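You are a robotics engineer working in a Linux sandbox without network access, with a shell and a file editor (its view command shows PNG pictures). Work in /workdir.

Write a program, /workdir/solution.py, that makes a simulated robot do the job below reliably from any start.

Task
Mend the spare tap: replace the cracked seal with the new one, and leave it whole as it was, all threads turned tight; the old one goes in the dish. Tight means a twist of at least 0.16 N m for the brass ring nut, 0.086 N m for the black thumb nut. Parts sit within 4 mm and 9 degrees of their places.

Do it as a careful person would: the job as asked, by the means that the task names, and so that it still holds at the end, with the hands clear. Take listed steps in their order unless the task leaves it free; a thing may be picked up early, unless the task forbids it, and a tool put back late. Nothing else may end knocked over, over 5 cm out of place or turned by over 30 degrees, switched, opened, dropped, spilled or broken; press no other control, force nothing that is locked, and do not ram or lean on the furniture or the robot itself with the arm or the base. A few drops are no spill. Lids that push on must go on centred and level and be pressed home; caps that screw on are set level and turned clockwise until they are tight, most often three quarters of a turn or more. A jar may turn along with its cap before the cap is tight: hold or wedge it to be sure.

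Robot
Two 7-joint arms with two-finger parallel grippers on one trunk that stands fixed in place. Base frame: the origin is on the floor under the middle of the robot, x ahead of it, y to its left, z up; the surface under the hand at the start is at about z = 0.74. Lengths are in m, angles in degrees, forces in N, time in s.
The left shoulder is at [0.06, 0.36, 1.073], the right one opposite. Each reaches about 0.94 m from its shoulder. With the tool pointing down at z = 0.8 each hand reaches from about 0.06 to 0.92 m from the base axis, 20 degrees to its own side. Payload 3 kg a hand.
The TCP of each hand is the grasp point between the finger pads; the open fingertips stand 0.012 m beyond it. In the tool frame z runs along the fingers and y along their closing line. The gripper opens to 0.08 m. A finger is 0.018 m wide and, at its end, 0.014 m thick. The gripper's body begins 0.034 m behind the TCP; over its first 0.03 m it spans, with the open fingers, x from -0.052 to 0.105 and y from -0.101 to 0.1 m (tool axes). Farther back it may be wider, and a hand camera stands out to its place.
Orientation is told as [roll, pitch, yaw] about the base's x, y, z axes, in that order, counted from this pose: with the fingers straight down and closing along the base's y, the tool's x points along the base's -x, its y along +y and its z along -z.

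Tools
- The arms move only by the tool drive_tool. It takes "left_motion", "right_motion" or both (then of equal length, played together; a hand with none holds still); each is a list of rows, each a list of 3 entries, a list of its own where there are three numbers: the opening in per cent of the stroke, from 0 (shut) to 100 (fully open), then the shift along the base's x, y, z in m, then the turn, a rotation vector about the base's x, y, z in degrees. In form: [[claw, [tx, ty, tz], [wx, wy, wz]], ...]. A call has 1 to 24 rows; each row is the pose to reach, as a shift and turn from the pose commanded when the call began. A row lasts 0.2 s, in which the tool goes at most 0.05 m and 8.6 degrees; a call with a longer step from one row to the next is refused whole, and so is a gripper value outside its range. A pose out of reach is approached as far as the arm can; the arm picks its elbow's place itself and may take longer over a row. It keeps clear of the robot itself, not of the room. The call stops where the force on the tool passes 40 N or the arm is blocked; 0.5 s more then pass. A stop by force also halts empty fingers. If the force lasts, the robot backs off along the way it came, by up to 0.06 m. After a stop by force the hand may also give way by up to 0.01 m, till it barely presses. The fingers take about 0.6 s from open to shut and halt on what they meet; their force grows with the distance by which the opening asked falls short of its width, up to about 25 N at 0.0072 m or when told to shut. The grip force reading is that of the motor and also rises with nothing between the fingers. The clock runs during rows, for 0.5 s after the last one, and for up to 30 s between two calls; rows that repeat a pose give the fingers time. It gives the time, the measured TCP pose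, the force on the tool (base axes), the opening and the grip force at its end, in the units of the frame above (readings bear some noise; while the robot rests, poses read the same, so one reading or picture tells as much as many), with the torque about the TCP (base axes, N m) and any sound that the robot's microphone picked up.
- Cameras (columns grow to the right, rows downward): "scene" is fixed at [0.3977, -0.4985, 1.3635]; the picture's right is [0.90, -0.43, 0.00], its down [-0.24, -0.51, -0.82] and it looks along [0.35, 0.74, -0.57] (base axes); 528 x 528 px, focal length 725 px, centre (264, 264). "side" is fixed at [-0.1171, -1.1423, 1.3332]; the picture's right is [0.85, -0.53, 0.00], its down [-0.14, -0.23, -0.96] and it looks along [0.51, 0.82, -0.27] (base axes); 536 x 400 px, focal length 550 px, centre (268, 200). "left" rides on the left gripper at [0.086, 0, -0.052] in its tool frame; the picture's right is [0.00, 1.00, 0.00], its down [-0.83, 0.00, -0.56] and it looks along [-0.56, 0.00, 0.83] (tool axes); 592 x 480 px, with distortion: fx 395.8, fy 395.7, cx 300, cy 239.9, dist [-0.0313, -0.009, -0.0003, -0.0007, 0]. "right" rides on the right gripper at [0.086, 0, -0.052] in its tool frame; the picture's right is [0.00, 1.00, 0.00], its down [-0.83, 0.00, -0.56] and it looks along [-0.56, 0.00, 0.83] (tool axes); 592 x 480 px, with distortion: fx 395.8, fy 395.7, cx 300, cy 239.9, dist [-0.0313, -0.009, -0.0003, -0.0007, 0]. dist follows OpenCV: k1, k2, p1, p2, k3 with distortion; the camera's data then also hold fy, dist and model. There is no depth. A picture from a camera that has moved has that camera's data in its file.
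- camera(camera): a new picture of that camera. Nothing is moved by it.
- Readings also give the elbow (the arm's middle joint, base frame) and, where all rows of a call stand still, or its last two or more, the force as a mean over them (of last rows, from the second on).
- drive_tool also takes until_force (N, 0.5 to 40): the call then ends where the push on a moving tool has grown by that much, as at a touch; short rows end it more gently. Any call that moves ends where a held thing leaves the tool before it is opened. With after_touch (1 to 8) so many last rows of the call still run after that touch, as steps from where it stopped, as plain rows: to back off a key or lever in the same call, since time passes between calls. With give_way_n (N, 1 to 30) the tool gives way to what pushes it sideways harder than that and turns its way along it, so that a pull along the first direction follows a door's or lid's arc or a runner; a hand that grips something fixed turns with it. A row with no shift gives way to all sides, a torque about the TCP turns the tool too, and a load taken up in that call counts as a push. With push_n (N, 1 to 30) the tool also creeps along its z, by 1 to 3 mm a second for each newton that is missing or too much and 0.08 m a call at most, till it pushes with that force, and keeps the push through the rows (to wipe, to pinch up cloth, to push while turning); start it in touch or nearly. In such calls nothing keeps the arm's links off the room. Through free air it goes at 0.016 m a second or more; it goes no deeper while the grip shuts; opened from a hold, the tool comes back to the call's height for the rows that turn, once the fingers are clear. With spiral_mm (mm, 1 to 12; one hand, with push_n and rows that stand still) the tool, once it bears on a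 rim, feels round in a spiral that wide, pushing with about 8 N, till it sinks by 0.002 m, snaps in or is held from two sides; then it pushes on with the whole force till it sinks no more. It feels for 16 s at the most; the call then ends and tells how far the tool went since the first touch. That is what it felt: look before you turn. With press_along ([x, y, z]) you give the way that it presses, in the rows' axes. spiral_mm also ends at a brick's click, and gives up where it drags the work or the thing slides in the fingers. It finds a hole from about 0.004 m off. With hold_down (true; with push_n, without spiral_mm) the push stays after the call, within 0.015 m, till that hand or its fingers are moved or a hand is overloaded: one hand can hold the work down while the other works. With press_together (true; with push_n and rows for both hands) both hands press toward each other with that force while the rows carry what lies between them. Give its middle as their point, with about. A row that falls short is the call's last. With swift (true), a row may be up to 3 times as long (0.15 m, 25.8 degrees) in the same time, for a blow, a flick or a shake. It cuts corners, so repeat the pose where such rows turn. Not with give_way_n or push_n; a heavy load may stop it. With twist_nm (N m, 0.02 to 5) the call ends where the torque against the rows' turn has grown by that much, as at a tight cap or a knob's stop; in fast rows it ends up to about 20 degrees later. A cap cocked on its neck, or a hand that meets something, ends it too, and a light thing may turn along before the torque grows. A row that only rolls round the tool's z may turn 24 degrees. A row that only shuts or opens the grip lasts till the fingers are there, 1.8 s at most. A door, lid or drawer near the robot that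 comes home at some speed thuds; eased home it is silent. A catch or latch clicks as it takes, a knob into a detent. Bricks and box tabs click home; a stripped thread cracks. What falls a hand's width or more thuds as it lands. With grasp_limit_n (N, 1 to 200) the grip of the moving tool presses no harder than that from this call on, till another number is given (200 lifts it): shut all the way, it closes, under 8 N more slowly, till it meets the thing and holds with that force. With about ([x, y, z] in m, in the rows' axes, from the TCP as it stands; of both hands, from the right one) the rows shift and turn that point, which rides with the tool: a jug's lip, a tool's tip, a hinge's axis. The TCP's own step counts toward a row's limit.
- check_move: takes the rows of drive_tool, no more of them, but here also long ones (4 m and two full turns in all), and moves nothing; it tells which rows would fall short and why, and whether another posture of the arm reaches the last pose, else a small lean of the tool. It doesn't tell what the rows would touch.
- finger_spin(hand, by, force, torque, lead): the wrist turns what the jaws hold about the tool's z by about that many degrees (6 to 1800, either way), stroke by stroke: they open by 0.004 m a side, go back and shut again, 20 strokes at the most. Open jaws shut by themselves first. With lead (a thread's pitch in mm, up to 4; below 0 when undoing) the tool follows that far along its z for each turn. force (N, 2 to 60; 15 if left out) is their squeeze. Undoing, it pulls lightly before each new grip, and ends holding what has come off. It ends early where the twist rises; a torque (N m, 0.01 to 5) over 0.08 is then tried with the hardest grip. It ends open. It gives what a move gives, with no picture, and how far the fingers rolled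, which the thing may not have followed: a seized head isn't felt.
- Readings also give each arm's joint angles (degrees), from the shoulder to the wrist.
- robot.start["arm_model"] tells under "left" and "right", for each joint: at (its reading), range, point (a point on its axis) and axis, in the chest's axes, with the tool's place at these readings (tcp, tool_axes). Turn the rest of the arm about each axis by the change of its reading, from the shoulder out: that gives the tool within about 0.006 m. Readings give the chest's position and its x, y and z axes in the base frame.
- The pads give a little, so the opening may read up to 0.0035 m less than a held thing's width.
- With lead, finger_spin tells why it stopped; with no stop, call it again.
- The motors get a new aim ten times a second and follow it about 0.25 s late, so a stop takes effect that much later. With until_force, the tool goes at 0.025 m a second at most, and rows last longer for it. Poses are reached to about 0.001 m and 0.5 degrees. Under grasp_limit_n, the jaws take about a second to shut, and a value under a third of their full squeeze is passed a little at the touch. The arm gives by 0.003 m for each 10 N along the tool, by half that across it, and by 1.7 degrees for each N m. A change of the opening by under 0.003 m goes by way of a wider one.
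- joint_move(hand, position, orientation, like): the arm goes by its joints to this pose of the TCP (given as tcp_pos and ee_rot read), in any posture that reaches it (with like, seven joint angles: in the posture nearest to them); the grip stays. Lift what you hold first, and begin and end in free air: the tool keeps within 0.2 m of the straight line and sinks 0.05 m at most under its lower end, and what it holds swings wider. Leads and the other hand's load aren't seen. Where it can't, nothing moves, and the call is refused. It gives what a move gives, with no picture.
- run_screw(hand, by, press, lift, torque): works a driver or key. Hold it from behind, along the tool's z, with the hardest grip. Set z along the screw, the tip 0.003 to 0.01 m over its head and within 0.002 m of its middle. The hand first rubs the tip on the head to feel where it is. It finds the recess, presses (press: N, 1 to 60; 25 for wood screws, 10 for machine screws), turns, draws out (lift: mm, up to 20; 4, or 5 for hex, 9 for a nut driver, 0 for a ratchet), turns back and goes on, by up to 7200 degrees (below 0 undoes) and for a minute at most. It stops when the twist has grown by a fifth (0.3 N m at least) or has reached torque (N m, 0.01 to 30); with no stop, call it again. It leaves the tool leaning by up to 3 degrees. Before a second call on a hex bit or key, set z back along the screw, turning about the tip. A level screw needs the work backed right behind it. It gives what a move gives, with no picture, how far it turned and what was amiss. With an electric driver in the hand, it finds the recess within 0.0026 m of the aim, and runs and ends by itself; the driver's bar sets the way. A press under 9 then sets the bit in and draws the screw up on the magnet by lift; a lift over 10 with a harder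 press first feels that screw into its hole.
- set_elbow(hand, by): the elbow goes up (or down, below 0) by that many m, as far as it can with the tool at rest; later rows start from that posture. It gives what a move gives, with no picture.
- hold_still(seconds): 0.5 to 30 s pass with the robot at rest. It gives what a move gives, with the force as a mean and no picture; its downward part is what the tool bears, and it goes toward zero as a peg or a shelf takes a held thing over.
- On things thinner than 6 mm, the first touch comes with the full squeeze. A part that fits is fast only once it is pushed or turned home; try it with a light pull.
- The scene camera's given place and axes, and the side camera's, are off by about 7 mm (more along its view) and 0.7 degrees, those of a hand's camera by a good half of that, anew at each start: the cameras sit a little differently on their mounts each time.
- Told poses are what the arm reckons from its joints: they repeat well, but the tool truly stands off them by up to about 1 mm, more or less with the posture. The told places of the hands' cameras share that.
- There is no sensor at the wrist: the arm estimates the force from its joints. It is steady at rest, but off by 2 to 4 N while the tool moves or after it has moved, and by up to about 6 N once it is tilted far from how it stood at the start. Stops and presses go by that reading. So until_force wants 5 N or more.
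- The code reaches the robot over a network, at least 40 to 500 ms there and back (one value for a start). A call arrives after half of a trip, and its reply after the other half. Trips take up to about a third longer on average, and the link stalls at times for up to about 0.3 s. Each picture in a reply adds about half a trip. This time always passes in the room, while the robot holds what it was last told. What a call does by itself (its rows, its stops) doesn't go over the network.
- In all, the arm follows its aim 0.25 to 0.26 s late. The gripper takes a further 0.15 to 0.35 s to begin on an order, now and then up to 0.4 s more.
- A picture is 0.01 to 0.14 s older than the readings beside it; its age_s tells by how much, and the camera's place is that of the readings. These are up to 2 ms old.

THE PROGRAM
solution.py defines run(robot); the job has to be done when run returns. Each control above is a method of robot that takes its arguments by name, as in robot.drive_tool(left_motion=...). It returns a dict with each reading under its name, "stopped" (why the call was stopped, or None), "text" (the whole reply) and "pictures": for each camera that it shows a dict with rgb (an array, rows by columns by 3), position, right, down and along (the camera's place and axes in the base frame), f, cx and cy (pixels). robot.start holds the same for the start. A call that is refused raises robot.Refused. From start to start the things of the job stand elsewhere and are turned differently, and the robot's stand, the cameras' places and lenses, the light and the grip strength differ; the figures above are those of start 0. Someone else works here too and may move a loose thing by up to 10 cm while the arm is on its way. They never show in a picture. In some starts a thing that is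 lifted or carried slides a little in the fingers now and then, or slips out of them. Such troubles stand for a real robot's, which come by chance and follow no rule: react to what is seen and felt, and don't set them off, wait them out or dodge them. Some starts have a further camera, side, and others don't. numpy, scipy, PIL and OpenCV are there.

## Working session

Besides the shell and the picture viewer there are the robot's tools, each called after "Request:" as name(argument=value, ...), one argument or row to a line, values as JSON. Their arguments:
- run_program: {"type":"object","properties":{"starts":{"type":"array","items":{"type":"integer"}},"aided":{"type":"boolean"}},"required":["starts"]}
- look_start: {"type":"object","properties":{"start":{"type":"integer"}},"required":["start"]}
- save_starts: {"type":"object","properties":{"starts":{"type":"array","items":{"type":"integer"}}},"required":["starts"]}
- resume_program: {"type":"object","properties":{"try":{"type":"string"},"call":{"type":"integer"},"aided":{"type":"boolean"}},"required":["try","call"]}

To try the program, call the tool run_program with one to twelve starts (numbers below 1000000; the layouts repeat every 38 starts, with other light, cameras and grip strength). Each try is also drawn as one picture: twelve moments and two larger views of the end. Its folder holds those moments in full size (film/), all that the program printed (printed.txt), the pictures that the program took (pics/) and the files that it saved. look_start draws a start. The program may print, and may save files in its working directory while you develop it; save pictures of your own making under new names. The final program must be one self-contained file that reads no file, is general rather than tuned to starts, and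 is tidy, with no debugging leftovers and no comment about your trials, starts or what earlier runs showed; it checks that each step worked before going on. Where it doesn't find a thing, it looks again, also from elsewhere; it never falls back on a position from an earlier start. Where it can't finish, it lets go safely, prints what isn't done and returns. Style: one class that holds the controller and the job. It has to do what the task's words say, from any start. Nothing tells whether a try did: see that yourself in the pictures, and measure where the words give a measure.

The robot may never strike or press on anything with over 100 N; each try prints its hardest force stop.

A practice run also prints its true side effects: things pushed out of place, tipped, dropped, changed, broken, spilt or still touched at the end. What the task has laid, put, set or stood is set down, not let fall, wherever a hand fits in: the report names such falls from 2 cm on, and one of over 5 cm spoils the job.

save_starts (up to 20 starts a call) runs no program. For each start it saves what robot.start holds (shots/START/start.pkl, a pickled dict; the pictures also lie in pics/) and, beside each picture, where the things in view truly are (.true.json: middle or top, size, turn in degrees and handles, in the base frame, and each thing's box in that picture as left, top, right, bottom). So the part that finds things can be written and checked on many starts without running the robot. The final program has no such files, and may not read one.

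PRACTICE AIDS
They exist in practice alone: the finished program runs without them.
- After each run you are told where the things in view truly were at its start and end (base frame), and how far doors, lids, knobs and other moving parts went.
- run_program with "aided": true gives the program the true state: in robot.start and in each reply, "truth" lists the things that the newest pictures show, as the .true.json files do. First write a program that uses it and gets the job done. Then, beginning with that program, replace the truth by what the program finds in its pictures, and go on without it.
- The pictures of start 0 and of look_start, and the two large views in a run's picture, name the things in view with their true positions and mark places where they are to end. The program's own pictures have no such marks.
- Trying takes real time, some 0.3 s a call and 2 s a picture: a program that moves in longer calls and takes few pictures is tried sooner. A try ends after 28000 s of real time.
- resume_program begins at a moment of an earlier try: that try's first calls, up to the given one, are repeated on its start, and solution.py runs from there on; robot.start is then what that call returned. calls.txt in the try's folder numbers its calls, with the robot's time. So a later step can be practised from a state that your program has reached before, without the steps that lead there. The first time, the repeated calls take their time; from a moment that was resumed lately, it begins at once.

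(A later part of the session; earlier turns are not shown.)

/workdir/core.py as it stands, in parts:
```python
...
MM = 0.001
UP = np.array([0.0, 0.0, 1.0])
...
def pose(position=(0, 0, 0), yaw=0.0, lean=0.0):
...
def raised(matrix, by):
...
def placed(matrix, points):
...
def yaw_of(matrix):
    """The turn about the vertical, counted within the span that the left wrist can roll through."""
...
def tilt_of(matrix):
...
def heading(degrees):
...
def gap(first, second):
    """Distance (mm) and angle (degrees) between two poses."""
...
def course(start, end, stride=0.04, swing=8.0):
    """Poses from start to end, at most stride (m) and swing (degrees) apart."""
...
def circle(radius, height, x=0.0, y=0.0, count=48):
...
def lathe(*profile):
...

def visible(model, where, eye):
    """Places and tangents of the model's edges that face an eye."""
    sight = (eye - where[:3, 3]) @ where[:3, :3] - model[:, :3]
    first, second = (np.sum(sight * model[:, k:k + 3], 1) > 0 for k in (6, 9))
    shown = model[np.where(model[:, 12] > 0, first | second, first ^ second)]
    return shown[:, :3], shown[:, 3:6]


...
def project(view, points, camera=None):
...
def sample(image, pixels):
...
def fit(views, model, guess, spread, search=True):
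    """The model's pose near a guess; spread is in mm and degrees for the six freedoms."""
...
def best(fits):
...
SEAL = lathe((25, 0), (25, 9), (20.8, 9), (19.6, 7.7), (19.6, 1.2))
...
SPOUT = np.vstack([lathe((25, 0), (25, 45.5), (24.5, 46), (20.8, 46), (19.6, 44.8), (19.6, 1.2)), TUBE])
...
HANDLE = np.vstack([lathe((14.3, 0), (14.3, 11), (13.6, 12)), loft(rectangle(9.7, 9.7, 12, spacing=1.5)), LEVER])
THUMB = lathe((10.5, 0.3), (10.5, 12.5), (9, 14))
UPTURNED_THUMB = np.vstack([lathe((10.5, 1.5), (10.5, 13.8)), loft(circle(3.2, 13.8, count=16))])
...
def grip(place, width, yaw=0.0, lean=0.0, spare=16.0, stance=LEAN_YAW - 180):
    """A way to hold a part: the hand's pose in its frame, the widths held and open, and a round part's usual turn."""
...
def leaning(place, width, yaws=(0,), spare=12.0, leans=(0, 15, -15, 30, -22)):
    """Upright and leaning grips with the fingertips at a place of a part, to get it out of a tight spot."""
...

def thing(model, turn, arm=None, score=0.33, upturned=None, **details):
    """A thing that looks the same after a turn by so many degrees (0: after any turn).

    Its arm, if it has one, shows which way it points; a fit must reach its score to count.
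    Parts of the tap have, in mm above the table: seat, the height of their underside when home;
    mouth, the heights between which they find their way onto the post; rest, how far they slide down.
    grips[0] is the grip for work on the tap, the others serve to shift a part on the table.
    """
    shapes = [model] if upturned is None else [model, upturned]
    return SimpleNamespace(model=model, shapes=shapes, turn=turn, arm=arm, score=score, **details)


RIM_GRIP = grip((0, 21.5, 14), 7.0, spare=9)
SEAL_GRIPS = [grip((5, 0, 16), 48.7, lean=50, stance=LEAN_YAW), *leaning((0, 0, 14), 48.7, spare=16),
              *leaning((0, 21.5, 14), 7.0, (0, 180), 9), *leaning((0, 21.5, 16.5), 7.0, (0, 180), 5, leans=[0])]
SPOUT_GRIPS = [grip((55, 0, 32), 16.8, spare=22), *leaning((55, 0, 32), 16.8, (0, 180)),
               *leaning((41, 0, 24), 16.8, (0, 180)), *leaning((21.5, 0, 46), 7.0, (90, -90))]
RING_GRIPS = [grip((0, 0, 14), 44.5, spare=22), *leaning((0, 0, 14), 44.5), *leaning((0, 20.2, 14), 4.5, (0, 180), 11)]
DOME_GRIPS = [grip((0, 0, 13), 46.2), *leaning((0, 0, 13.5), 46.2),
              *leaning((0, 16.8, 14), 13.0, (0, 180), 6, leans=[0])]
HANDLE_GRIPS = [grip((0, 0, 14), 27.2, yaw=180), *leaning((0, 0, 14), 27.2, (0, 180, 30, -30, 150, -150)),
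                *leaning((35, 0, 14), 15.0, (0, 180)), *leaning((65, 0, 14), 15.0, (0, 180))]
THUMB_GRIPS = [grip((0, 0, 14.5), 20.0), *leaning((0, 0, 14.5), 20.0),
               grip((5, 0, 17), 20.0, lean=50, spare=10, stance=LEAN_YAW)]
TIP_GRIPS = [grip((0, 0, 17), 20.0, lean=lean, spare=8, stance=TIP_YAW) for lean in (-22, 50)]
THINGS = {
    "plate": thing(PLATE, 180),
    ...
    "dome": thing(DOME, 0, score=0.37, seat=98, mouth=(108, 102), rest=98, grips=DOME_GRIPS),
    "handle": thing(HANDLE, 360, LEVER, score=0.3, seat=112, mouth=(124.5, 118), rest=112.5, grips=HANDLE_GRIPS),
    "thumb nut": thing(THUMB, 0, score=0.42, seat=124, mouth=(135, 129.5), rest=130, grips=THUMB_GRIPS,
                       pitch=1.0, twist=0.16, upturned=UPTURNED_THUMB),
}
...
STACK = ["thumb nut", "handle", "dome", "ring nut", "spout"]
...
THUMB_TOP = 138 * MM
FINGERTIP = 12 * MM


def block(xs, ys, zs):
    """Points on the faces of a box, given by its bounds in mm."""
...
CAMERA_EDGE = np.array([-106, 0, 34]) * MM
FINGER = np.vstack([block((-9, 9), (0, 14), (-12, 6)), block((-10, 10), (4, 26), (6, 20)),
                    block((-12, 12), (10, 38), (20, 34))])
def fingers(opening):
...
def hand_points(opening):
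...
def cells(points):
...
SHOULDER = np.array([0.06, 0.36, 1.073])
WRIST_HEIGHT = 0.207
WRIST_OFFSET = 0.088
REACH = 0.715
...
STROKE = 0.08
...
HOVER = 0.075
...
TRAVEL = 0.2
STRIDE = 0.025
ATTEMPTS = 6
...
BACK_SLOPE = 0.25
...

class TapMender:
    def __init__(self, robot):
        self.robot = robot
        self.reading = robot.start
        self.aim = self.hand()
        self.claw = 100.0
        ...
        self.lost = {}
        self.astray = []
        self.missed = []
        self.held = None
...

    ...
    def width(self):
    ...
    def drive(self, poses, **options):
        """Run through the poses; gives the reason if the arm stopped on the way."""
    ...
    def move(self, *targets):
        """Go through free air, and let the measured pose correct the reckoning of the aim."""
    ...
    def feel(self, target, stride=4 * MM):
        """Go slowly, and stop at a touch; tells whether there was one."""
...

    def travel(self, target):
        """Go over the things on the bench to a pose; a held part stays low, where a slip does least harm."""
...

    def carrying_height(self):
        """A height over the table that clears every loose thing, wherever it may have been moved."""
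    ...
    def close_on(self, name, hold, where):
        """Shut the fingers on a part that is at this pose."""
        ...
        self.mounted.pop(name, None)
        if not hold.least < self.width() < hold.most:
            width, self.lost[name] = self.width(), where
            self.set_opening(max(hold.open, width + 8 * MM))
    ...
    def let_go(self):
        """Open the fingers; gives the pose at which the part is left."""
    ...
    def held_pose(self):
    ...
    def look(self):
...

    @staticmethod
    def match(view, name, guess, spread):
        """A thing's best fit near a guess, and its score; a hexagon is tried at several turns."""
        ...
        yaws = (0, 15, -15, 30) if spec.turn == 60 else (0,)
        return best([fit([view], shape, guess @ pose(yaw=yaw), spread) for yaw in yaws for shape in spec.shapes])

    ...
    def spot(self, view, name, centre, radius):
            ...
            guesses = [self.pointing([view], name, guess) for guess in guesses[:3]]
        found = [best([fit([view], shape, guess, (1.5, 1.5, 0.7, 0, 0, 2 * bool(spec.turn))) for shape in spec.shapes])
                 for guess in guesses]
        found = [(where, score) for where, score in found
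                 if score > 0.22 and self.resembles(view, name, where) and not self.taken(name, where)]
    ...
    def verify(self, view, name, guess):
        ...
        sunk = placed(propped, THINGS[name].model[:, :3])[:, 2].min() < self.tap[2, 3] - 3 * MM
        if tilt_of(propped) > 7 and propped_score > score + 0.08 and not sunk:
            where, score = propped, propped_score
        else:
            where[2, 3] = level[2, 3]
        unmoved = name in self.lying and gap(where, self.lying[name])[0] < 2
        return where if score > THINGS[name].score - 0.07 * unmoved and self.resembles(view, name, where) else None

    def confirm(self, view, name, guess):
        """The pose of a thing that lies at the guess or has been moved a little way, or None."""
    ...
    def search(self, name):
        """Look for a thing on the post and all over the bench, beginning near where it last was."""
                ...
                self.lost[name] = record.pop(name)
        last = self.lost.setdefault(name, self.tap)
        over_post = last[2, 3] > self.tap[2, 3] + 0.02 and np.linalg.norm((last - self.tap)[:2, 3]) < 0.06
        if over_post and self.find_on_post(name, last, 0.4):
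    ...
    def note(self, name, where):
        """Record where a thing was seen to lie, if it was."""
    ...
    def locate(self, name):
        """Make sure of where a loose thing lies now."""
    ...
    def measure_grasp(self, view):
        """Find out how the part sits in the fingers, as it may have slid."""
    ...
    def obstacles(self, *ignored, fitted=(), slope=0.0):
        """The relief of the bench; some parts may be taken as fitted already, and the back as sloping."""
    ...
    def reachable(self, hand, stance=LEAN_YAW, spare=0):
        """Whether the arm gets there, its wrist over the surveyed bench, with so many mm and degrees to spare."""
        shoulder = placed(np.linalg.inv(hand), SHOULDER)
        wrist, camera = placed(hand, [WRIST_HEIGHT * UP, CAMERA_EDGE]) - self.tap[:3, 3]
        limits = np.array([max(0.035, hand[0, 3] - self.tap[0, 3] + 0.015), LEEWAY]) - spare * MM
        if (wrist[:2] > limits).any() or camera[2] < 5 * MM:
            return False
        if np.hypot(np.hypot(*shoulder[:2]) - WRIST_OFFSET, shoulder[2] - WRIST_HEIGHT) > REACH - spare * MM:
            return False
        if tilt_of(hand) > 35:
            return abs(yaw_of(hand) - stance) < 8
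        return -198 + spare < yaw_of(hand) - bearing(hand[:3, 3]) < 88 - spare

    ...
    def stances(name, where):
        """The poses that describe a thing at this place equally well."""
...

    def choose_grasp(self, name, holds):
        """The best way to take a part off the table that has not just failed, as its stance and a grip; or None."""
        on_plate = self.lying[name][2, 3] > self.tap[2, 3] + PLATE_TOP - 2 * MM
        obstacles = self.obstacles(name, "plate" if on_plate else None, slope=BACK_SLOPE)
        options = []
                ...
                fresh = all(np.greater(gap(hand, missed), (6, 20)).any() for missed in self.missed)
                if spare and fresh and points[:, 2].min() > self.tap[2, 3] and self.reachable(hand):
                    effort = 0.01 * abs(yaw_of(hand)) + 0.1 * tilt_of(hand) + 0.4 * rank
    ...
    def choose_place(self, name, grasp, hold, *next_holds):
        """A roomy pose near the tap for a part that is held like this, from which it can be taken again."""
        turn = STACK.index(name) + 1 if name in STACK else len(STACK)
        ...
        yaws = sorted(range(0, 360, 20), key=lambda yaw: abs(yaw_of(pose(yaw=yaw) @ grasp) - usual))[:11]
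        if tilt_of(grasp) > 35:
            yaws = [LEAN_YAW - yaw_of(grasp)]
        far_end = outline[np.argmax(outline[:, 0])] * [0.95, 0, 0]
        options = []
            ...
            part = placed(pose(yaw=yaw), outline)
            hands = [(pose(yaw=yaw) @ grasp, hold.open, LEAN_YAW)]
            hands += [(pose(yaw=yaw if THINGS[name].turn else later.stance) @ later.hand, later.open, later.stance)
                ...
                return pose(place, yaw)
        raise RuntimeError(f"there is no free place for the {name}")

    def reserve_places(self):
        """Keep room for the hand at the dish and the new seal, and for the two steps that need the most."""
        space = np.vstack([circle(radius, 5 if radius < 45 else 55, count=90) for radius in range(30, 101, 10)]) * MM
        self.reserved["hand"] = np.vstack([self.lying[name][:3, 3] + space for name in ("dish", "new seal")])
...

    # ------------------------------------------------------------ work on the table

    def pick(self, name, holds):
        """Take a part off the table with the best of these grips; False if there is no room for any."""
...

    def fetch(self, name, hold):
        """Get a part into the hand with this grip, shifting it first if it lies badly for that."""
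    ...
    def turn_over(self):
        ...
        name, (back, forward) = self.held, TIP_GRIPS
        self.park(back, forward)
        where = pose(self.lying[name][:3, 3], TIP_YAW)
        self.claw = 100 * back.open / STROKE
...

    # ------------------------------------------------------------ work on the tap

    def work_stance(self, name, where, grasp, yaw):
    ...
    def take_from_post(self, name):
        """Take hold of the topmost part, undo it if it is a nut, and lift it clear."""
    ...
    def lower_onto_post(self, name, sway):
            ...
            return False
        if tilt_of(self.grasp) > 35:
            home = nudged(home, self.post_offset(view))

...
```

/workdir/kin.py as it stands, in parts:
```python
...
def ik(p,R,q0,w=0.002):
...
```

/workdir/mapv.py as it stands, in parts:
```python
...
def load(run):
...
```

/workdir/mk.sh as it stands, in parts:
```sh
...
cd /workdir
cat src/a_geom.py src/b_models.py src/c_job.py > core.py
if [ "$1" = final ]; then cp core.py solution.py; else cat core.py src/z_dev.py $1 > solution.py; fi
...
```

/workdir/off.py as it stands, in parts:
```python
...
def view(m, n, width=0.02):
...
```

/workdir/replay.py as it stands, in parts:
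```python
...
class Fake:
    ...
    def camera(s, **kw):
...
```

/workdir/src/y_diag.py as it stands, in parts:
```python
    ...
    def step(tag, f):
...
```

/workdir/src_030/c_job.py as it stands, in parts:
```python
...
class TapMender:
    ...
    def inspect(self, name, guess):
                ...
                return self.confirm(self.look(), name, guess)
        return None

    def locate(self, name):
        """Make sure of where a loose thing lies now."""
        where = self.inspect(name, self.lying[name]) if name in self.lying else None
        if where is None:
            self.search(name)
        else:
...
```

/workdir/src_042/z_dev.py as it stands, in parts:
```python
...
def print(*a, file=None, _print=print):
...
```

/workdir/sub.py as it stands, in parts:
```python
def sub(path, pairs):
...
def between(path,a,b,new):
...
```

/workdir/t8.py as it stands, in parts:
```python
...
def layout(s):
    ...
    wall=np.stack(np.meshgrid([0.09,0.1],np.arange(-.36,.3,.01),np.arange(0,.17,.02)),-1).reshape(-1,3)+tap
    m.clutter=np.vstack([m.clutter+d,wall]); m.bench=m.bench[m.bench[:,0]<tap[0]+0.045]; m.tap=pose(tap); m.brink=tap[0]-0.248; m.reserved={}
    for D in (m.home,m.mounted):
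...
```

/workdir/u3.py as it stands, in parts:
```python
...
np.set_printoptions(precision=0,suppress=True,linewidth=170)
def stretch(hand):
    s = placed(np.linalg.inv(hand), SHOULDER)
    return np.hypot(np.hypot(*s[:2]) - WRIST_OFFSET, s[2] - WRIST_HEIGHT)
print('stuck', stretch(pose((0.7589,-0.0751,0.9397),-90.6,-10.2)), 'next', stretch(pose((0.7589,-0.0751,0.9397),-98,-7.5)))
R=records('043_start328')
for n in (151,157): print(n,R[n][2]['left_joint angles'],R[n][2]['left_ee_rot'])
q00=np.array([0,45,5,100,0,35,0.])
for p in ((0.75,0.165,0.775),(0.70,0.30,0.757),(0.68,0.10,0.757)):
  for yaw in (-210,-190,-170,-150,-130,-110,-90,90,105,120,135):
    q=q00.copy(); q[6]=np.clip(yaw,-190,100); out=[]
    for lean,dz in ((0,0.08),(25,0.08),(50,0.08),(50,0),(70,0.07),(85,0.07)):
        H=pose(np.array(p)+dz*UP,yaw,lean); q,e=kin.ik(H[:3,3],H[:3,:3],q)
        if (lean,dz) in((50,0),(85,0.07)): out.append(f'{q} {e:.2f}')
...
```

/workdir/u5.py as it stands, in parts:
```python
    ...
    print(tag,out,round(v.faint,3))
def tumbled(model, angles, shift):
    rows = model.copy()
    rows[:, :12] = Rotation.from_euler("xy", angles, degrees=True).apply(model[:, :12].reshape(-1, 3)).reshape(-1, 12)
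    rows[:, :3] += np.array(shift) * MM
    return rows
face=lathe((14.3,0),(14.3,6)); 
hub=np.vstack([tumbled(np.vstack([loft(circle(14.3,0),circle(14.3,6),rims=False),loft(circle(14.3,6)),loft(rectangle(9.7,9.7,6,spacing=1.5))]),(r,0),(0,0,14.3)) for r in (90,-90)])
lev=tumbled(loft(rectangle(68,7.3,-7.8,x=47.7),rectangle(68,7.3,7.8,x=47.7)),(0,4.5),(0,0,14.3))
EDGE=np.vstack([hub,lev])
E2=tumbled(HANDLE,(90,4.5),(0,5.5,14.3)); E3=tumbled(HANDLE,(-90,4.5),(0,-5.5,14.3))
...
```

```bash
cd /workdir && cat > p1.py <<'EOF'
from sub import sub, between
A, B, C = 'src/a_geom.py', 'src/b_models.py', 'src/c_job.py'
sub(A, [('''def visible(model, where, eye):''', '''def tumbled(model, angles, shift):
    """The model turned about x and y, and then shifted."""
    rows = model.copy()
    rows[:, :12] = Rotation.from_euler("xy", angles, degrees=True).apply(model[:, :12].reshape(-1, 3)).reshape(-1, 12)
    rows[:, :3] += np.array(shift) * MM
    return rows


def visible(model, where, eye):''')])
sub(B, [
('''THUMB = lathe(''', '''HANDLE_ON_EDGE = tumbled(HANDLE, (90, 4.5), (0, 5.5, 14.3))
LEVER_ROOT = np.array([(14.3, y, z) for y in range(-4, 5) for z in np.arange(6.5, 10.1, 0.5)]) * MM
THUMB = lathe('''),
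('''def thing(model, turn, arm=None, score=0.33, upturned=None, **details):''',
'''def sideways(place, width, yaws=(0,), spare=12.0):
    """Grips from the left and from the right, for a part that lies close to something tall."""
    return [grip(place + 5 * heading(yaw) + 2.5 * UP, width, yaw, 50, spare, stance)
            for stance in (LEAN_YAW, TIP_YAW) for yaw in yaws]


def thing(model, turn, arm=None, score=0.33, upset=None, **details):'''),
('''    Its arm, if it has one, shows which way it points; a fit must reach its score to count.
''', '''    Its arm, if it has one, shows which way it points; a fit must reach its score to count.
    upset is how it may look after a fall.
'''),
('''[model] if upturned is None else [model, upturned]''', '''[model] if upset is None else [model, upset]'''),
('''(0, 180), 5, leans=[0])]
SPOUT''', '''(0, 180), 5, leans=[0]),
              *sideways((0, 0, 14), 48.7)]
SPOUT'''),
('''RING_GRIPS = [grip((0, 0, 14), 44.5, spare=22), *leaning((0, 0, 14), 44.5), *leaning((0, 20.2, 14), 4.5, (0, 180), 11)]''',
'''RING_GRIPS = [grip((0, 0, 14), 44.5, spare=22), *leaning((0, 0, 14), 44.5), *leaning((0, 20.2, 14), 4.5, (0, 180), 11),
              *sideways((0, 0, 14), 44.5)]'''),
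('''13.0, (0, 180), 6, leans=[0])]''', '''13.0, (0, 180), 6, leans=[0]), *sideways((0, 0, 13.5), 46.2)]'''),
('''HANDLE_GRIPS = [grip((0, 0, 14), 27.2, yaw=180), *leaning((0, 0, 14), 27.2, (0, 180, 30, -30, 150, -150)),
                *leaning((35, 0, 14), 15.0, (0, 180)), *leaning((65, 0, 14), 15.0, (0, 180))]
THUMB_GRIPS = [grip((0, 0, 14.5), 20.0), *leaning((0, 0, 14.5), 20.0),
               grip((5, 0, 17), 20.0, lean=50, spare=10, stance=LEAN_YAW)]
''', '''HUB_YAWS = (0, 180, 30, -30, 150, -150)
HANDLE_GRIPS = [grip((0, 0, 14), 27.2, yaw=180), *leaning((0, 0, 14), 27.2, HUB_YAWS),
                *leaning((35, 0, 14), 15.0, (0, 180)), *leaning((65, 0, 14), 15.0, (0, 180)),
                *sideways((0, 0, 14), 27.2, HUB_YAWS), *sideways((35, 0, 13.5), 15.0, (0, 180)),
                *sideways((70, 0, 13.5), 15.0, (0, 180))]
THUMB_GRIPS = [grip((0, 0, 14.5), 20.0), *leaning((0, 0, 14.5), 20.0), *sideways((0, 0, 14.5), 20.0, spare=10)]
'''),
('''THINGS = {''', '''# The hand's way from taking the lying handle by its tip to laying it down on its other side.
SWING = [grip((x, 0, z), 15.0, lean=lean, spare=12, stance=TIP_YAW)
         for x, z, lean in ((76, 16, 50), (76, 100, 50), (55, 95, -55), (35, 78, -55), (10, 50, -35), (-3, 19, 0))]
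THINGS = {'''),
('''rest=112.5, grips=HANDLE_GRIPS),''', '''rest=112.5, grips=HANDLE_GRIPS,
                    upset=HANDLE_ON_EDGE),'''),
('''upturned=UPTURNED_THUMB''', '''upset=UPTURNED_THUMB'''),
('''FINGERTIP = 12 * MM
''', '''FINGERTIP = 12 * MM
# The least and the most that the fingers measure across a handle that stands on its edge.
EDGEWISE = (4 * MM, 12.5 * MM)
'''),
('''FINGER = np.vstack(''', '''HAND_ROOM = np.vstack([circle(radius, 5 if radius < 45 else 55, count=90) for radius in range(30, 101, 10)]) * MM
FINGER = np.vstack('''),
])
sub(C, [
('''class TapMender:''', '''def stretch(hand):
    """How far the arm reaches from its shoulder to its wrist for a pose of the hand."""
    shoulder = placed(np.linalg.inv(hand), SHOULDER)
    return np.hypot(np.hypot(*shoulder[:2]) - WRIST_OFFSET, shoulder[2] - WRIST_HEIGHT)


def posture(hand):
    """0 for a hand that is about upright, else the side from which it reaches in: 1 left, -1 right."""
    return np.sign(yaw_of(hand)) * (tilt_of(hand) > 35)


class TapMender:'''),
('''        self.astray = []
''', '''        self.ever_lost = set()
        self.astray = []
'''),
('''        if not hold.least < self.width() < hold.most:
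            width,''', '''        if name == "handle" and self.source is not None and EDGEWISE[0] < self.width() < EDGEWISE[1]:
            hold = SimpleNamespace(**{**vars(hold), "least": EDGEWISE[0]})
        if not hold.least < self.width() < hold.most:
            width,'''),
('''    @staticmethod
    def match(view, name, guess, spread):''', '''    def shapes(self, name):
        """The models that may fit a thing; the handle can only be on its edge if it has been lost."""
        spec = THINGS[name]
        return [spec.model] if name == "handle" and name not in self.ever_lost else spec.shapes

    def match(self, view, name, guess, spread):'''),
('''        return best([fit([view], shape, guess @ pose(yaw=yaw), spread) for yaw in yaws for shape in spec.shapes])''',
 '''        return best([fit([view], shape, guess @ pose(yaw=yaw), spread) for yaw in yaws for shape in self.shapes(name)])'''),
('''        found = [best([fit([view], shape, guess, (1.5, 1.5, 0.7, 0, 0, 2 * bool(spec.turn))) for shape in spec.shapes])
                 for guess in guesses]
''', '''        spread = (1.5, 1.5, 0.7, 0, 0, 2 * bool(spec.turn))
        found = [best([fit([view], shape, guess, spread) for shape in self.shapes(name)]) for guess in guesses]
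'''),
('''        if tilt_of(propped) > 7 and propped_score > score + 0.08 and not sunk:
            where, score = propped, propped_score
        else:
            where[2, 3] = level[2, 3]
''', '''        where[2, 3] = level[2, 3]
        if propped_score > score + 0.08 and not sunk:
            where, score = (propped, propped_score) if tilt_of(propped) > 7 else (where, propped_score - 0.08)
'''),
('''        last = self.lost.setdefault(name, self.tap)
''', '''        self.ever_lost.add(name)
        last = self.lost.setdefault(name, self.tap)
'''),
('''        shoulder = placed(np.linalg.inv(hand), SHOULDER)
        wrist, camera''', '''        wrist, camera'''),
('''        if (wrist[:2] > limits).any() or camera[2] < 5 * MM:
            return False
        if np.hypot(np.hypot(*shoulder[:2]) - WRIST_OFFSET, shoulder[2] - WRIST_HEIGHT) > REACH - spare * MM:
            return False
        if tilt_of(hand) > 35:
            return abs(yaw_of(hand) - stance) < 8
''', '''        if (wrist[:2] > limits).any() or camera[2] < 5 * MM or stretch(hand) > REACH - spare * MM:
            return False
        if posture(hand):
            return abs(yaw_of(hand) - stance) < (8 if stance == LEAN_YAW else 21)
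'''),
('''    def choose_grasp(self, name, holds):''', '''    def choose_grasp(self, name, holds, *ignored):'''),
('''self.obstacles(name, "plate" if on_plate else None, slope=BACK_SLOPE)''', '''self.obstacles(name, *ignored, "plate" if on_plate else None, slope=BACK_SLOPE)'''),
('''self.tap[2, 3] and self.reachable(hand):''', '''self.tap[2, 3] and self.reachable(hand, hold.stance):'''),
('''from which it can be taken again."""''', '''from which it can be taken again; or None."""'''),
('''        if tilt_of(grasp) > 35:
            yaws = [LEAN_YAW - yaw_of(grasp)]
''', '''        if tilt_of(grasp) > 35:
            yaws = [hold.stance + aside - yaw_of(grasp) for aside in (0, 15, -15)]
'''),
('''hold.open, LEAN_YAW)]''', '''hold.open, hold.stance)]'''),
('''        raise RuntimeError(f"there is no free place for the {name}")

    def reserve_places''', '''        return None

    def keep_clear(self, name):
        """Lay nothing down where the hand will need room to get at this thing."""
        self.reserved[f"round the {name}"] = self.lying[name][:3, 3] + HAND_ROOM

    def reserve_places'''),
('''        self.park(back, forward)
''', '''        if not self.park(back, forward):
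            raise RuntimeError(f"there is no room to turn the {name} over")
'''),
('''        if tilt_of(self.grasp) > 35:
            home = nudged''', '''        if name == "handle" and name in self.ever_lost and self.shows_underside(view):
            print("  the handle is upside down")
            self.swing_over()
            return False
        if tilt_of(self.grasp) > 35:
            home = nudged'''),
('''    # ------------------------------------------------------------ work on the tap
''', '''    def shows_underside(self, view):
        """Whether the held handle lacks the step that its upper side has between the hub and the lever."""
        slopes = sample(view.slopes, project(view, placed(self.held_pose(), LEVER_ROOT)))
        return np.linalg.norm(slopes, axis=1).mean() < 0.06

    def swing_over(self):
        """Lay down the upturned handle, lift it by its tip, and let it pivot onto its other side as it is lowered."""
        name = self.held
        if not (self.park(*SWING) and self.pick(name, SWING[:1])):
            raise RuntimeError(f"there is no room to turn the {name} over")
        hands = [self.source @ step.hand for step in SWING]
        self.move(*hands[1:3])
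        self.drive([p for a, b in zip(hands[2:], hands[3:]) for p in course(a, b, 6 * MM)], grasp_limit_n=8)
        self.let_go()
        self.lying[name] = self.source @ pose((68 * MM, 0, 0), 180)
        self.move(raised(self.aim, HOVER))
        self.locate(name)

    def knock_flat(self, where):
        """Tip over the handle, which stands on its edge at this pose."""
        before, after = (where @ HANDLE_GRIPS[0].hand @ pose((0, y * MM, 18 * MM)) for y in (-26, 12))
        self.claw = 0.0
        self.travel(raised(before, HOVER))
        if not self.feel(before):
            self.feel(after)
        self.claw = 100 * HANDLE_GRIPS[0].open / STROKE
        self.move(raised(self.aim, HOVER))

    # ------------------------------------------------------------ work on the tap
'''),
])
between(C, '    def travel(self, target):', '    def carrying_height', '''    def route(self, target):
        """A way over the things on the bench to a pose; a held part stays low, where a slip does least harm."""
        path = [self.aim, *course(self.aim, target, STRIDE)]
        body = hand_points(max(self.width(), self.claw * STROKE / 100))
        if self.held:
            path = [raised(p, min(self.aim[2, 3], target[2, 3]) - p[2, 3]) for p in path]
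            body = np.vstack([body, placed(np.linalg.inv(self.grasp), THINGS[self.held].model[:, :3])])
        points = np.array([placed(p, body) for p in path])
        lacking = (self.obstacles()[..., -1][cells(points)] - points[..., 2]).max(1).clip(0)
        steps = np.arange(len(path))
        rises = (lacking - STRIDE * np.abs(steps[:, None] - steps)).max(1)
        return [raised(p, rise) for p, rise in zip(path, rises)]

    def travel(self, target):
        """Go to a pose; by way of a place high before the tap if the arm changes its posture or would fall short."""
        route, ends = self.route(target), (self.aim, target)
        if posture(self.aim) != posture(target) or max(map(stretch, route)) > REACH + 3 * MM:
            yaws = [40 if posture(p) > 0 else -110 for p in ends if posture(p)] or map(yaw_of, ends)
            via = self.tap[:3, 3] + [-0.12, 0.05, TRAVEL]
            start, end = (raised(p, max(0, via[2] - p[2, 3])) for p in ends)
            route = [start, *[pose(via, yaw) for yaw in yaws], end]
        self.move(*route, target)

''')
between(C, '        space = np.vstack([circle(radius, 5 if', '    # ------------------------------------------------------------ work on the table', '''        self.keep_clear("dish")
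        self.keep_clear("new seal")
        hold = SEAL_GRIPS[0]
        where = self.choose_place("old seal", hold.hand, hold, RIM_GRIP)
        if where is not None:
            hands = [placed(pose(yaw=used.stance) @ used.hand, hand_points(used.open)) for used in (hold, RIM_GRIP)]
            self.reserved["seal"] = where[:3, 3] + np.vstack([*hands, SEAL[:, :3]])
        hold = SPOUT_GRIPS[0]
        where = self.choose_place("spout", hold.hand, hold)
        if where is None:
            raise RuntimeError("there is no free place for the spout")
        self.reserved["spout"] = placed(where, SPOUT[:, :3] * [1, 1, 0])

''')
between(C, '    def pick(self, name, holds):', '    def fetch(self', '''    def descend(self, name, hand, slack):
        """Feel the way down to take or leave a part. If stopped short, rise and see whether the spout was moved."""
        self.move(raised(hand, self.carrying_height()))
        self.feel(hand)
        if self.hand()[2, 3] < hand[2, 3] + slack:
            return True
        self.move(raised(self.aim, HOVER))
        if name != "spout" and "spout" in self.lying:
            self.locate("spout")
        return False

    def pick(self, name, holds):
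        """Take a part off the table with the best of these grips; False if there is no room for any."""
        hidden = False
        for _ in range(ATTEMPTS):
            choice = self.choose_grasp(name, holds)
            if choice is None:
                return False
            stance, hold = choice
            self.claw = 100 * max(hold.open, 0.05) / STROKE
            self.missed.append(stance @ hold.hand)
            self.travel(raised(stance @ hold.hand, HOVER))
            self.missed.pop()
            if not self.note(name, self.confirm(self.look(), name, stance)) and not hidden:
                hidden = gap(self.locate(name), stance)[0] < 3
                continue
            where = min(self.stances(name, self.lying[name]), key=lambda p: gap(p, stance)[1])
            if gap(where, stance)[0] > 8 or gap(where, stance)[1] > 6:
                continue
            self.claw = 100 * hold.open / STROKE
            self.missed.append(where @ hold.hand)
            if self.descend(name, where @ hold.hand, 2.5 * MM):
                self.close_on(name, hold, where)
                self.missed.clear()
                self.move(raised(self.aim, self.carrying_height()))
                return True
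        raise RuntimeError(f"the {name} could not be picked up")

    def set_down(self, where):
        """Lower the held part to this pose and let go; False if something is in the way."""
        name = self.held
        self.travel(raised(where @ self.grasp, self.carrying_height()))
        self.measure_grasp(self.look())
        hand = where @ self.grasp
        tips = placed(hand, np.vstack(fingers(self.hold.open)))[:, 2].min() - where[2, 3]
        if not self.descend(name, raised(hand, max(-1.5 * MM, 1.2 * MM - tips)), 6 * MM):
            return False
        self.let_go()
        self.lying[name] = where
        self.move(raised(self.aim, HOVER))
        return True

    def park(self, *next_holds):
        """Put the held part on a free place, or back if there is none; tells whether these grips have room there."""
        name, on_edge = self.held, self.held == "handle" and self.width() < EDGEWISE[1]
        roomy = self.choose_place(name, self.grasp, self.hold, *next_holds)
        where = self.choose_place(name, self.grasp, self.hold) if roomy is None else roomy
        if where is None:
            if self.source is not None:
                self.missed.append(self.source @ self.grasp)
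                self.set_down(self.source)
            raise RuntimeError(f"there is no free place for the {name}")
        if not self.set_down(where):
            self.clutter = np.vstack([self.clutter, placed(where, THINGS[name].model[::7, :3])])
            raise RuntimeError(f"something is in the way of the {name}")
        if name in STACK:
            self.reserved[name] = placed(raised(self.aim, -HOVER), hand_points(self.hold.open))
        if on_edge and roomy is not None:
            self.knock_flat(where)
        if not self.note(name, self.confirm(self.look(), name, where)):
            self.locate(name)
        return roomy is not None

    def clear_way(self, name):
        """Shift another part if that gives the hand room at this one; tells whether one was shifted."""
        others = [other for other in self.lying if other not in (name, "dish", "old seal")]
        for other in sorted(others, key=lambda other: gap(self.lying[other], self.lying[name])[0]):
            if self.choose_grasp(name, THINGS[name].grips, other) and self.pick(other, THINGS[other].grips):
                self.keep_clear(name)
                self.park(THINGS[other].grips[0])
                return True
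        return False

    def take(self, name):
        """Get a part into the hand in any way, wherever it is, or at least make room for that."""
        if name in self.lost:
            self.search(name)
        if name in self.mounted:
            self.take_from_post(name)
        elif not self.pick(name, THINGS[name].grips) and not self.clear_way(name):
            self.lost[name] = self.lying.pop(name)
            self.missed.clear()
            raise RuntimeError(f"there is no room to take hold of the {name}")

''')
EOF
python3 p1.py && ./mk.sh && awk 'length>120{print FILENAME": "FNR}' core.py; cat replay.py; grep -h ">> TEST handle" runs/*/log.txt | awk '{print $5,$6,$7,$8,$9,$10,$11}' | sort | uniq -c | head -70
```

```text
"""Run the survey of core.TapMender on a run's recorded pictures (no robot)."""
import core, numpy as np, sys, time
from rec import *
class Fake:
    class Refused(Exception): pass
    def __init__(s, run):
        s.R = records(run); s.start = s.R[0][2]; s.cams = [i for i, r in enumerate(s.R) if r[0] == 'camera']; s.k = 0
    def camera(s, **kw):
        r = s.R[s.cams[s.k]]; s.k += 1
        return {**r[2], 'pictures': {'left': pic(r)}}
    def goto(s, n): s.k = s.cams.index(n)
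def truth(rep):
    T = rep.get('truth') or []; T = T['things'] if isinstance(T, dict) else T
    return {t['name']: t for t in T}
def surveyed(run):
    m = core.TapMender(Fake(run)); m.views = None
    cal = m.calibrate; m.scores = []
    def c(views, model, doubt):
        q = cal(views, model, doubt); m.scores.append(round(float(q), 2)); m.views = views
        return q
    m.calibrate = c
    m.move = m.travel = m.touch_tap = lambda *a: None
    try: m.survey()
    except RuntimeError as e: m.err = e
    else: m.err = None
    return m
if __name__ == '__main__':
    for run in sys.argv[1:]:
        t = time.time(); m = surveyed(run); print(run, m.scores, np.round(m.tap[:3, 3] * 1e3, 1), np.round(m.mount[:3, 3] * 1e3, 1), m.err, {k: np.round(v[:2, 3] * 1e3) for k, v in m.lying.items()}, [round(float(core.yaw_of(m.home[k])), 1) for k in ('spout', 'handle')], round(time.time() - t, 1), flush=True)
      1 at[-2 0 16] y-180 lean15 OK w27.0
      1 at[-4 -2 16] y-150 lean30 OK w27.0
      1 at[0 0 14] y-150 lean0 OK w27.1
      1 at[0 0 14] y-150 lean0 OK w27.3
      1 at[2 -0 16] y-180 lean-15 OK w27.0
      1 at[3 2 16] y-150 lean-22 OK w27.1
      1 at[30 0 16] y-180 lean30 FAIL there
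      1 at[33 0 16] y-180 lean15 OK w15.1
      1 at[33 0 16] y0 lean-15 OK w15.3
      1 at[33 0 16] y0 lean-15 OK w15.5
      1 at[4 0 16] y0 lean30 OK w27.0
      1 at[65 0 14] y-180 lean0 OK w15.6
      1 at[65 0 14] y0 lean0 OK w15.5
      1 at[67 0 16] y0 lean15 OK w15.3
      1 at[68 -0 16] y-180 lean-22 OK w15.4
      1 at[70 0 16] y0 lean30 OK w15.3
```

```bash
cd /workdir && cat > p2.py <<'EOF'
from sub import sub
sub('src/b_models.py', [('12.5 * MM)\n', '13.5 * MM)\n')])
sub('src/c_job.py', [('''        self.feel(hand)
        if self.hand()[2, 3] < hand[2, 3] + slack:''', '''        if not self.feel(hand) or self.hand()[2, 3] < hand[2, 3] + slack:'''), ('hold.hand, 2.5 * MM):', 'hold.hand, 2 * MM):')])
EOF
python3 p2.py && ./mk.sh && cat > u6.py <<'EOF'
from t8 import *
import kin
np.set_printoptions(precision=0,suppress=True,linewidth=170)
for s in eval(sys.argv[1]):
    m=layout(s)
    if m is None: continue
    t=time.time(); m.reserve_places()
    h=THUMB_GRIPS[0]; m.mounted.pop('thumb nut'); m.lying['thumb nut']=m.choose_place('thumb nut',h.hand,h)
    m.reserved['thumb nut']=placed(m.lying['thumb nut']@h.hand,hand_points(h.open))
    m.mounted.pop('handle'); m.lying.pop('new seal'); m.reserved={k:v for k,v in m.reserved.items() if k in ('thumb nut','round the dish','round the new seal')}
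    h=HANDLE_GRIPS[0]; w=m.choose_place('handle',h.hand,h,*SWING)
    if w is None: print(s,'NONE',m.tap[:2,3]*1e3); continue
    m.lying['handle']=w; c=m.choose_grasp('handle',SWING[:1])
    q=np.array([18.5,4.3,5,103,0,72,-100.]); E=[]; Q=[]
    hands=[w@k.hand for k in SWING]
    q,e=kin.ik(hands[0][:3,3],pose(yaw=yaw_of(hands[0]))[:3,:3],np.array([0,20,0,100,0,60,130.]))
    for p in [hands[0]]+[p for a,b in zip(hands,hands[1:]) for p in course(a,b,0.04,20)]:
        q,e=kin.ik(p[:3,3],p[:3,:3],q); E.append(e); Q.append(q)
    Q=np.array(Q)
    print(s,m.tap[:2,3]*1e3,(w-m.tap)[:2,3]*1e3,round(yaw_of(w)),c is not None,'err',round(max(E),2),Q.min(0),Q.max(0),round(time.time()-t),flush=True)
print(kin.RG.T)
EOF
cat > u7.py <<'EOF'
from off import *
data=pickle.load(open('v/held.pkl','rb'))
for tag,v,W,s in data:
    R=[fit([v],M,W,(1.2,1.2,0.7,0.6,0.6,1.5)) for M in (HANDLE,HANDLE_ON_EDGE)]+[fit([v],M,W,(3,3,3,7,7,5)) for M in (HANDLE,HANDLE_ON_EDGE)]
    print(tag,[round(float(q),2) for _,q in R],round(float(np.linalg.norm(sample(v.slopes,project(v,placed(R[0][0],LEVER_ROOT))),axis=1).mean()),3))
EOF
(timeout 500 python3 u6.py "range(0,38,3)" > o1.txt 2>&1 &) ; timeout 400 python3 u7.py; sleep 45; cat o1.txt
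```

```text
039_start191 [0.43, 0.15, 0.42, 0.21] 0.12
039_start195 [0.41, 0.21, 0.44, 0.28] 0.11
039_start198 [0.42, 0.17, 0.42, 0.2] 0.118
039_start199 [0.43, 0.21, 0.42, 0.31] 0.096
039_start209 [0.41, 0.17, 0.41, 0.23] 0.11
039_start212 [0.42, 0.17, 0.43, 0.26] 0.108
039_start215 [0.44, 0.15, 0.43, 0.24] 0.121
039_start218 [0.45, 0.21, 0.45, 0.23] 0.114
039_start222 [0.44, 0.17, 0.44, 0.19] 0.133
039_start223 [0.48, 0.18, 0.48, 0.24] 0.139
039_start225 [0.49, 0.18, 0.49, 0.14] 0.109
039_start227 [0.39, 0.18, 0.39, 0.21] 0.117
038_start26 [0.44, 0.22, 0.44, 0.24] 0.135
038_start27 [0.39, 0.11, 0.39, 0.27] 0.11
038_start28 [0.43, 0.15, 0.44, 0.27] 0.146
038_start29 [0.46, 0.15, 0.46, 0.27] 0.12
038_start30 [0.42, 0.21, 0.42, 0.23] 0.11
FLIP286 [0.13, 0.21, 0.16, 0.22] 0.09
FLIP292 [0.45, 0.13, 0.45, 0.22] 0.033
FLIP298 [0.44, 0.17, 0.44, 0.28] 0.033
Traceback (most recent call last):
  File "/workdir/u6.py", line 13, in <module>
    m.lying['handle']=w; c=m.choose_grasp('handle',SWING[:1])
                           ~~~~~~~~~~~~~~^^^^^^^^^^^^^^^^^^^^
  File "/workdir/core.py", line 1059, in choose_grasp
    fresh = all(np.greater(gap(hand, missed), (6, 20)).any() for missed in self.missed)
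                                                                           ^^^^^^^^^^^
AttributeError: 'TapMender' object has no attribute 'missed'
```

```bash
cd /workdir && sed -i 's/m.reserved={}$/m.reserved={}; m.missed=[]; m.ever_lost=set()/' t8.py && grep -c ever_lost t8.py; (timeout 300 python3 u6.py "range(0,38,4)" > o1.txt 2>&1 &) ; timeout 300 python3 u6.py "range(2,38,4)" > o2.txt 2>&1; sleep 3; cat o1.txt o2.txt
```

```text
1
0 [795. 115.] [-140.  180.] -140 True err 18.43 [-44.  37. -48.  88. 152. -28.  59.] [ 74.  71.  57. 107. 159. -20. 114.] 15
4 [795. 165.] [-140.  240.] -140 True err 20.2 [-51.  35. -55.  88. 151. -28.  50.] [ 72.  73.  52. 118. 159.  -4. 114.] 13
8 [795. 115.] [-140.  280.] -140 True err 20.03 [-50.  35. -55.  88. 151. -28.  51.] [ 73.  73.  53. 117. 159.  -6. 114.] 12
12 [795. 215.] [-150.  280.] -140 True err 21.55 [-54.  35. -60.  87. 155. -28.  42.] [ 68.  76.  47. 125. 159.   8. 110.] 11
16 [795. 115.] [-140.  300.] -140 True err 20.37 [-51.  35. -56.  88. 151. -28.  49.] [ 72.  74.  52. 119. 159.  -3. 114.] 11
20 [795. 165.] [-130.  200.] -120 True err 15.94 [-54.  39. -47.  87. 159. -28.  70.] [ 63.  70.  61. 101. 159. -28. 114.] 14
24 [795. 115.] [-140.  300.] -140 True err 20.37 [-51.  35. -56.  88. 151. -28.  49.] [ 72.  74.  52. 119. 159.  -3. 114.] 14
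28 [795. 115.] [-140.  320.] -140 True err 20.72 [-52.  35. -57.  87. 154. -28.  47.] [ 71.  74.  50. 120. 159.  -1. 111.] 13
32 [795. 115.] [-150.  290.] -140 True err 19.94 [-52.  34. -56.  90. 152. -28.  50.] [ 74.  73.  52. 120. 159.  -4. 114.] 12
2 [795. 115.] [-140.  280.] -140 True err 20.03 [-50.  35. -55.  88. 151. -28.  51.] [ 73.  73.  53. 117. 159.  -6. 114.] 13
6 [795. 115.] [-150.  260.] -140 True err 19.43 [-50.  35. -54.  90. 151. -28.  53.] [ 75.  72.  54. 118. 159.  -8. 114.] 12
10 [795. 115.] [-140.  300.] -140 True err 20.37 [-51.  35. -56.  88. 151. -28.  49.] [ 72.  74.  52. 119. 159.  -3. 114.] 12
14 [795. 115.] [-140.  260.] -140 True err 19.69 [-49.  36. -53.  88. 151. -28.  53.] [ 73.  72.  54. 116. 159.  -8. 114.] 13
18 [795. 165.] [-150.   50.] -120 True err 12.7 [-41.  41. -44.  87. 159. -28.  81.] [ 73.  72.  64.  99. 159. -28. 114.] 16
22 [795. 115.] [-150.   40.] -120 True err 11.9 [-35.  43. -43.  84. 159. -28.  85.] [ 74.  74.  64.  94. 159. -28. 114.] 14
26 [795. 115.] [-140.  270.] -140 True err 19.86 [-50.  35. -54.  88. 151. -28.  52.] [ 73.  73.  53. 117. 159.  -7. 114.] 13
30 [795. 165.] [-150.  250.] -140 True err 20.11 [-52.  34. -57.  89. 152. -28.  49.] [ 74.  74.  52. 121. 159.  -2. 114.] 12
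34 [795. 115.] [-150.   40.] -120 True err 11.9 [-35.  43. -43.  84. 159. -28.  85.] [ 74.  74.  64.  94. 159. -28. 114.] 15
[[-164.  -99. -164.    6. -164.  -33. -209.]
 [ 164.   99.  164.  174.  164.  179.  119.]]
```

```bash
cd /workdir && cat > u8.py <<'EOF'
from core import *
import kin
np.set_printoptions(precision=0,suppress=True,linewidth=170)
for tap,d,yaw in [((795,115),(-140,180),-140),((795,165),(-140,240),-140),((795,215),(-150,280),-140),((795,115),(-140,320),-140),((795,165),(-130,200),-120),((795,165),(-150,50),-120),((795,115),(-150,40),-120)]:
    w=pose([*(np.add(tap,d)*MM),0.74],yaw); hands=[w@k.hand for k in SWING]; E=[];Q=[]
    q,e=kin.ik(hands[0][:3,3],pose(yaw=yaw)[:3,:3],np.array([0,20,0,100,0,60,-120.]))
    for p in course(pose(hands[0][:3,3],yaw),hands[0],0.04,12)+[p for a,b in zip(hands,hands[1:]) for p in course(a,b,0.04,15)]:
        q,e=kin.ik(p[:3,3],p[:3,:3],q); E.append(e); Q.append(q)
    Q=np.array(Q); print(tap,d,yaw,'err',round(max(E),2),Q.min(0),Q.max(0),'step',np.abs(np.diff(Q,axis=0)).max().round(), round(max(map(stretch,hands)),3))
EOF
python3 u8.py
```

```text
(795, 115) (-140, 180) -140 err 0.0 [  -2.   21.   -7.   81. -101.   14. -153.] [ 26.  52.   0. 131.  31.  95. -25.] step 35.0 0.638
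(795, 165) (-140, 240) -140 err 0.0 [ -11.   20.   -9.   75. -118.    9. -159.] [ 15.  55.  -1. 134.  25. 101. -18.] step 44.0 0.655
(795, 215) (-150, 280) -140 err 0.0 [ -18.   19.  -10.   69. -133.    4. -163.] [  4.  58.  -0. 135.  19. 105. -13.] step 56.0 0.67
(795, 115) (-140, 320) -140 err 0.0 [ -13.   20.   -9.   72. -123.    7. -160.] [ 11.  56.  -1. 134.  23. 103. -17.] step 47.0 0.662
(795, 165) (-130, 200) -120 err 0.0 [ -10.   24.   -6.   87.  -81.   20. -148.] [ 22.  49.   0. 125.  40.  87. -31.] step 26.0 0.617
(795, 165) (-150, 50) -120 err 0.0 [   2.   27.   -4.   96.  -64.   26. -144.] [ 36.  45.   2. 120.  49.  77. -35.] step 22.0 0.582
(795, 115) (-150, 40) -120 err 0.0 [   7.   30.   -3.   95.  -59.   30. -141.] [ 41.  47.   3. 114.  52.  74. -38.] step 21.0 0.586
```

```bash
cd /workdir && cat src/y_diag.py | cut -c1-300; cat runs/042_start322/printed.txt; ls runs/042_start322/pics | grep left.png | tr '\n' ' '; sed -n 66,150p runs/042_start322/calls.txt | cut -c1-150
```

```text
def run(robot):
    m = TapMender(robot); m.tap = pose((0.7936, 0.1139, 0.74)); m.claw = 100 * m.width() / STROKE
    def show(tag):
        r = m.reading
        print(tag, f"{r['time']:.1f}", _p(m.hand()), 'rot', _f(r['left_ee_rot']), 'J', _f(r['left_joint angles'], 0), 'E', _f(r['left_elbow'], 2), 'F', _f(r['left_contact_force'], 0), r['stopped'])
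    def step(tag, f):
        try: f()
        except RuntimeError as e:
            print('   ERR', e); print('   ', m.reading['text'][:260].replace('\n', ' | '))
        show(tag)
    show('start'); print(m.reading['text'][:300].replace('\n', ' | '))
    step('up', lambda: m.move(raised(m.aim, HOVER)))
    m.claw = 62.5
    H = pose((0.7627, -0.0768, 0.7565), -75, -22)
    step('hover2', lambda: m.move(raised(H, 0.11), raised(H, HOVER)))
    m.claw = 20
    step('down2', lambda: m.move(raised(H, 0.02)))
    for H in (pose((0.7627, -0.0762, 0.756), -75, -15), pose((0.7494, -0.0632, 0.756), -210, 30), pose((0.7595, -0.0704, 0.756), -60, -22)):
        step('back', m.back_off)
        step('hover', lambda: m.move(raised(H, 0.18), raised(H, HOVER + 0.02)))
    robot.camera(camera='scene')
find the tap
plan where to lay the parts
take off the thumb nut
  something is in the way of the thumb nut
take off the handle
  the handle slipped out of the fingers
  the handle is nowhere to be seen
take off the dome
take off the ring nut
take off the spout
clear round the tap
take off the old seal
put the old seal in the dish
fit the new seal
fit the spout
fit the ring nut
fit the dome
fit the handle
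  there is no room to take hold of the handle
  there is no room to take hold of the handle
  the handle is nowhere to be seen
  the handle is nowhere to be seen
  there is no room to take hold of the handle
  there is no room to take hold of the handle
Not done: fit the handle; fit the thumb nut; see that the old seal is still in the dish
000_left.png 003_left.png 006_left.png 008_left.png 010_left.png 013_left.png 015_left.png 018_left.png 020_left.png 023_left.png 025_left.png 028_left.png 030_left.png 040_left.png 052_left.png 059_left.png 065_left.png 067_left.png 076_left.png 078_left.png 080_left.png 083_left.png 085_left.png 087_left.png 090_left.png 092_left.png 094_left.png 097_left.png 099_left.png 101_left.png 103_left.png 106_left.png 108_left.png 112_left.png 114_left.png 117_left.png 119_left.png 121_left.png 124_left.png 126_left.png 128_left.png 131_left.png 133_left.png 135_left.png 137_left.png 139_left.png 142_left.png 148_left.png 153_left.png 155_left.png 170_left.png 176_left.png 178_left.png 184_left.png 189_left.png 193_left.png 200_left.png 205_left.png 208_left.png 214_left.png 216_left.png 223_left.png 224_left.png 226_left.png 232_left.png 242_left.png 246_left.png 249_left.png 252_left.png 254_left.png 260_left.png 266_left.png 268_left.png 274_left.png 280_left.png 283_left.png 285_left.png 292_left.png 297_left.png 304_left.png 314_left.png 319_left.png 327_left.png 334_left.png 336_left.png 342_left.png 348_left.png 351_left.png 355_left.png 357_left.png 360_left.png 363_left.png 366_left.png 368_left.png 370_left.png 372_left.png 374_left.png 376_left.png 381_left.png 383_left.png 385_left.png 388_left.png 391_left.png 393_left.png 395_left.png 397_left.png 399_left.png 402_left.png 404_left.png 406_left.png 408_left.png 412_left.png 414_left.png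 416_left.png 419_left.png 422_left.png 424_left.png 427_left.png 429_left.png 431_left.png 433_left.png 435_left.png 437_left.png 439_left.png 443_left.png 445_left.png 447_left.png 451_left.png 454_left.png 456_left.png 458_left.png 460_left.png 462_left.png 464_left.png 468_left.png 470_left.png 472_left.png 474_left.png 477_left.png 480_left.png 482_left.png 484_left.png 486_left.png 488_left.png 66 306.9 s camera
67 315.1 s drive_tool
68 315.2 s camera
69 322.8 s drive_tool
70 322.8 s camera
71 330.5 s drive_tool
72 330.6 s camera
73 340.1 s drive_tool
74 340.2 s camera
75 346.4 s drive_tool
76 346.5 s camera
77 354.8 s drive_tool
78 354.9 s camera
79 358.3 s drive_tool
80 358.4 s camera
81 362.2 s drive_tool
82 362.3 s camera
83 367.0 s drive_tool
84 367.0 s camera
85 373.1 s drive_tool
86 373.1 s camera
87 378.1 s drive_tool
88 378.1 s camera
89 382.9 s drive_tool
90 382.9 s camera
91 387.8 s drive_tool
92 389.6 s drive_tool
93 391.6 s drive_tool
94 391.7 s camera
95 395.3 s drive_tool
96 395.3 s camera
97 402.8 s drive_tool
98 402.9 s camera
99 410.9 s drive_tool
100 410.9 s camera
101 419.2 s drive_tool
102 419.2 s camera
103 427.0 s drive_tool
104 427.1 s camera
105 435.1 s drive_tool
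106 435.1 s camera
107 442.3 s drive_tool
108 442.3 s camera
109 450.8 s drive_tool
110 450.9 s camera
111 454.3 s drive_tool
112 454.3 s camera
113 459.6 s drive_tool
114 459.7 s camera
115 465.2 s drive_tool
116 465.2 s camera
117 470.5 s drive_tool
118 470.5 s camera
119 476.4 s drive_tool
120 476.4 s camera
121 477.9 s drive_tool
122 479.6 s drive_tool
123 481.3 s drive_tool
124 484.3 s drive_tool
125 488.8 s drive_tool
126 488.9 s camera
127 490.1 s drive_tool
128 492.0 s drive_tool
129 493.2 s drive_tool
130 494.4 s drive_tool
131 494.4 s camera
132 497.7 s drive_tool
133 497.7 s camera
134 499.3 s drive_tool
135 500.9 s drive_tool
136 570.5 s finger_spin
137 635.2 s finger_spin
138 700.7 s finger_spin
139 723.4 s finger_spin
140 725.1 s drive_tool
141 726.8 s drive_tool
142 727.6 s drive_tool
143 730.3 s drive_tool
144 735.2 s drive_tool
145 735.3 s camera
146 736.7 s drive_tool
147 738.9 s drive_tool
148 739.9 s drive_tool
149 741.1 s drive_tool
150 741.2 s camera
```

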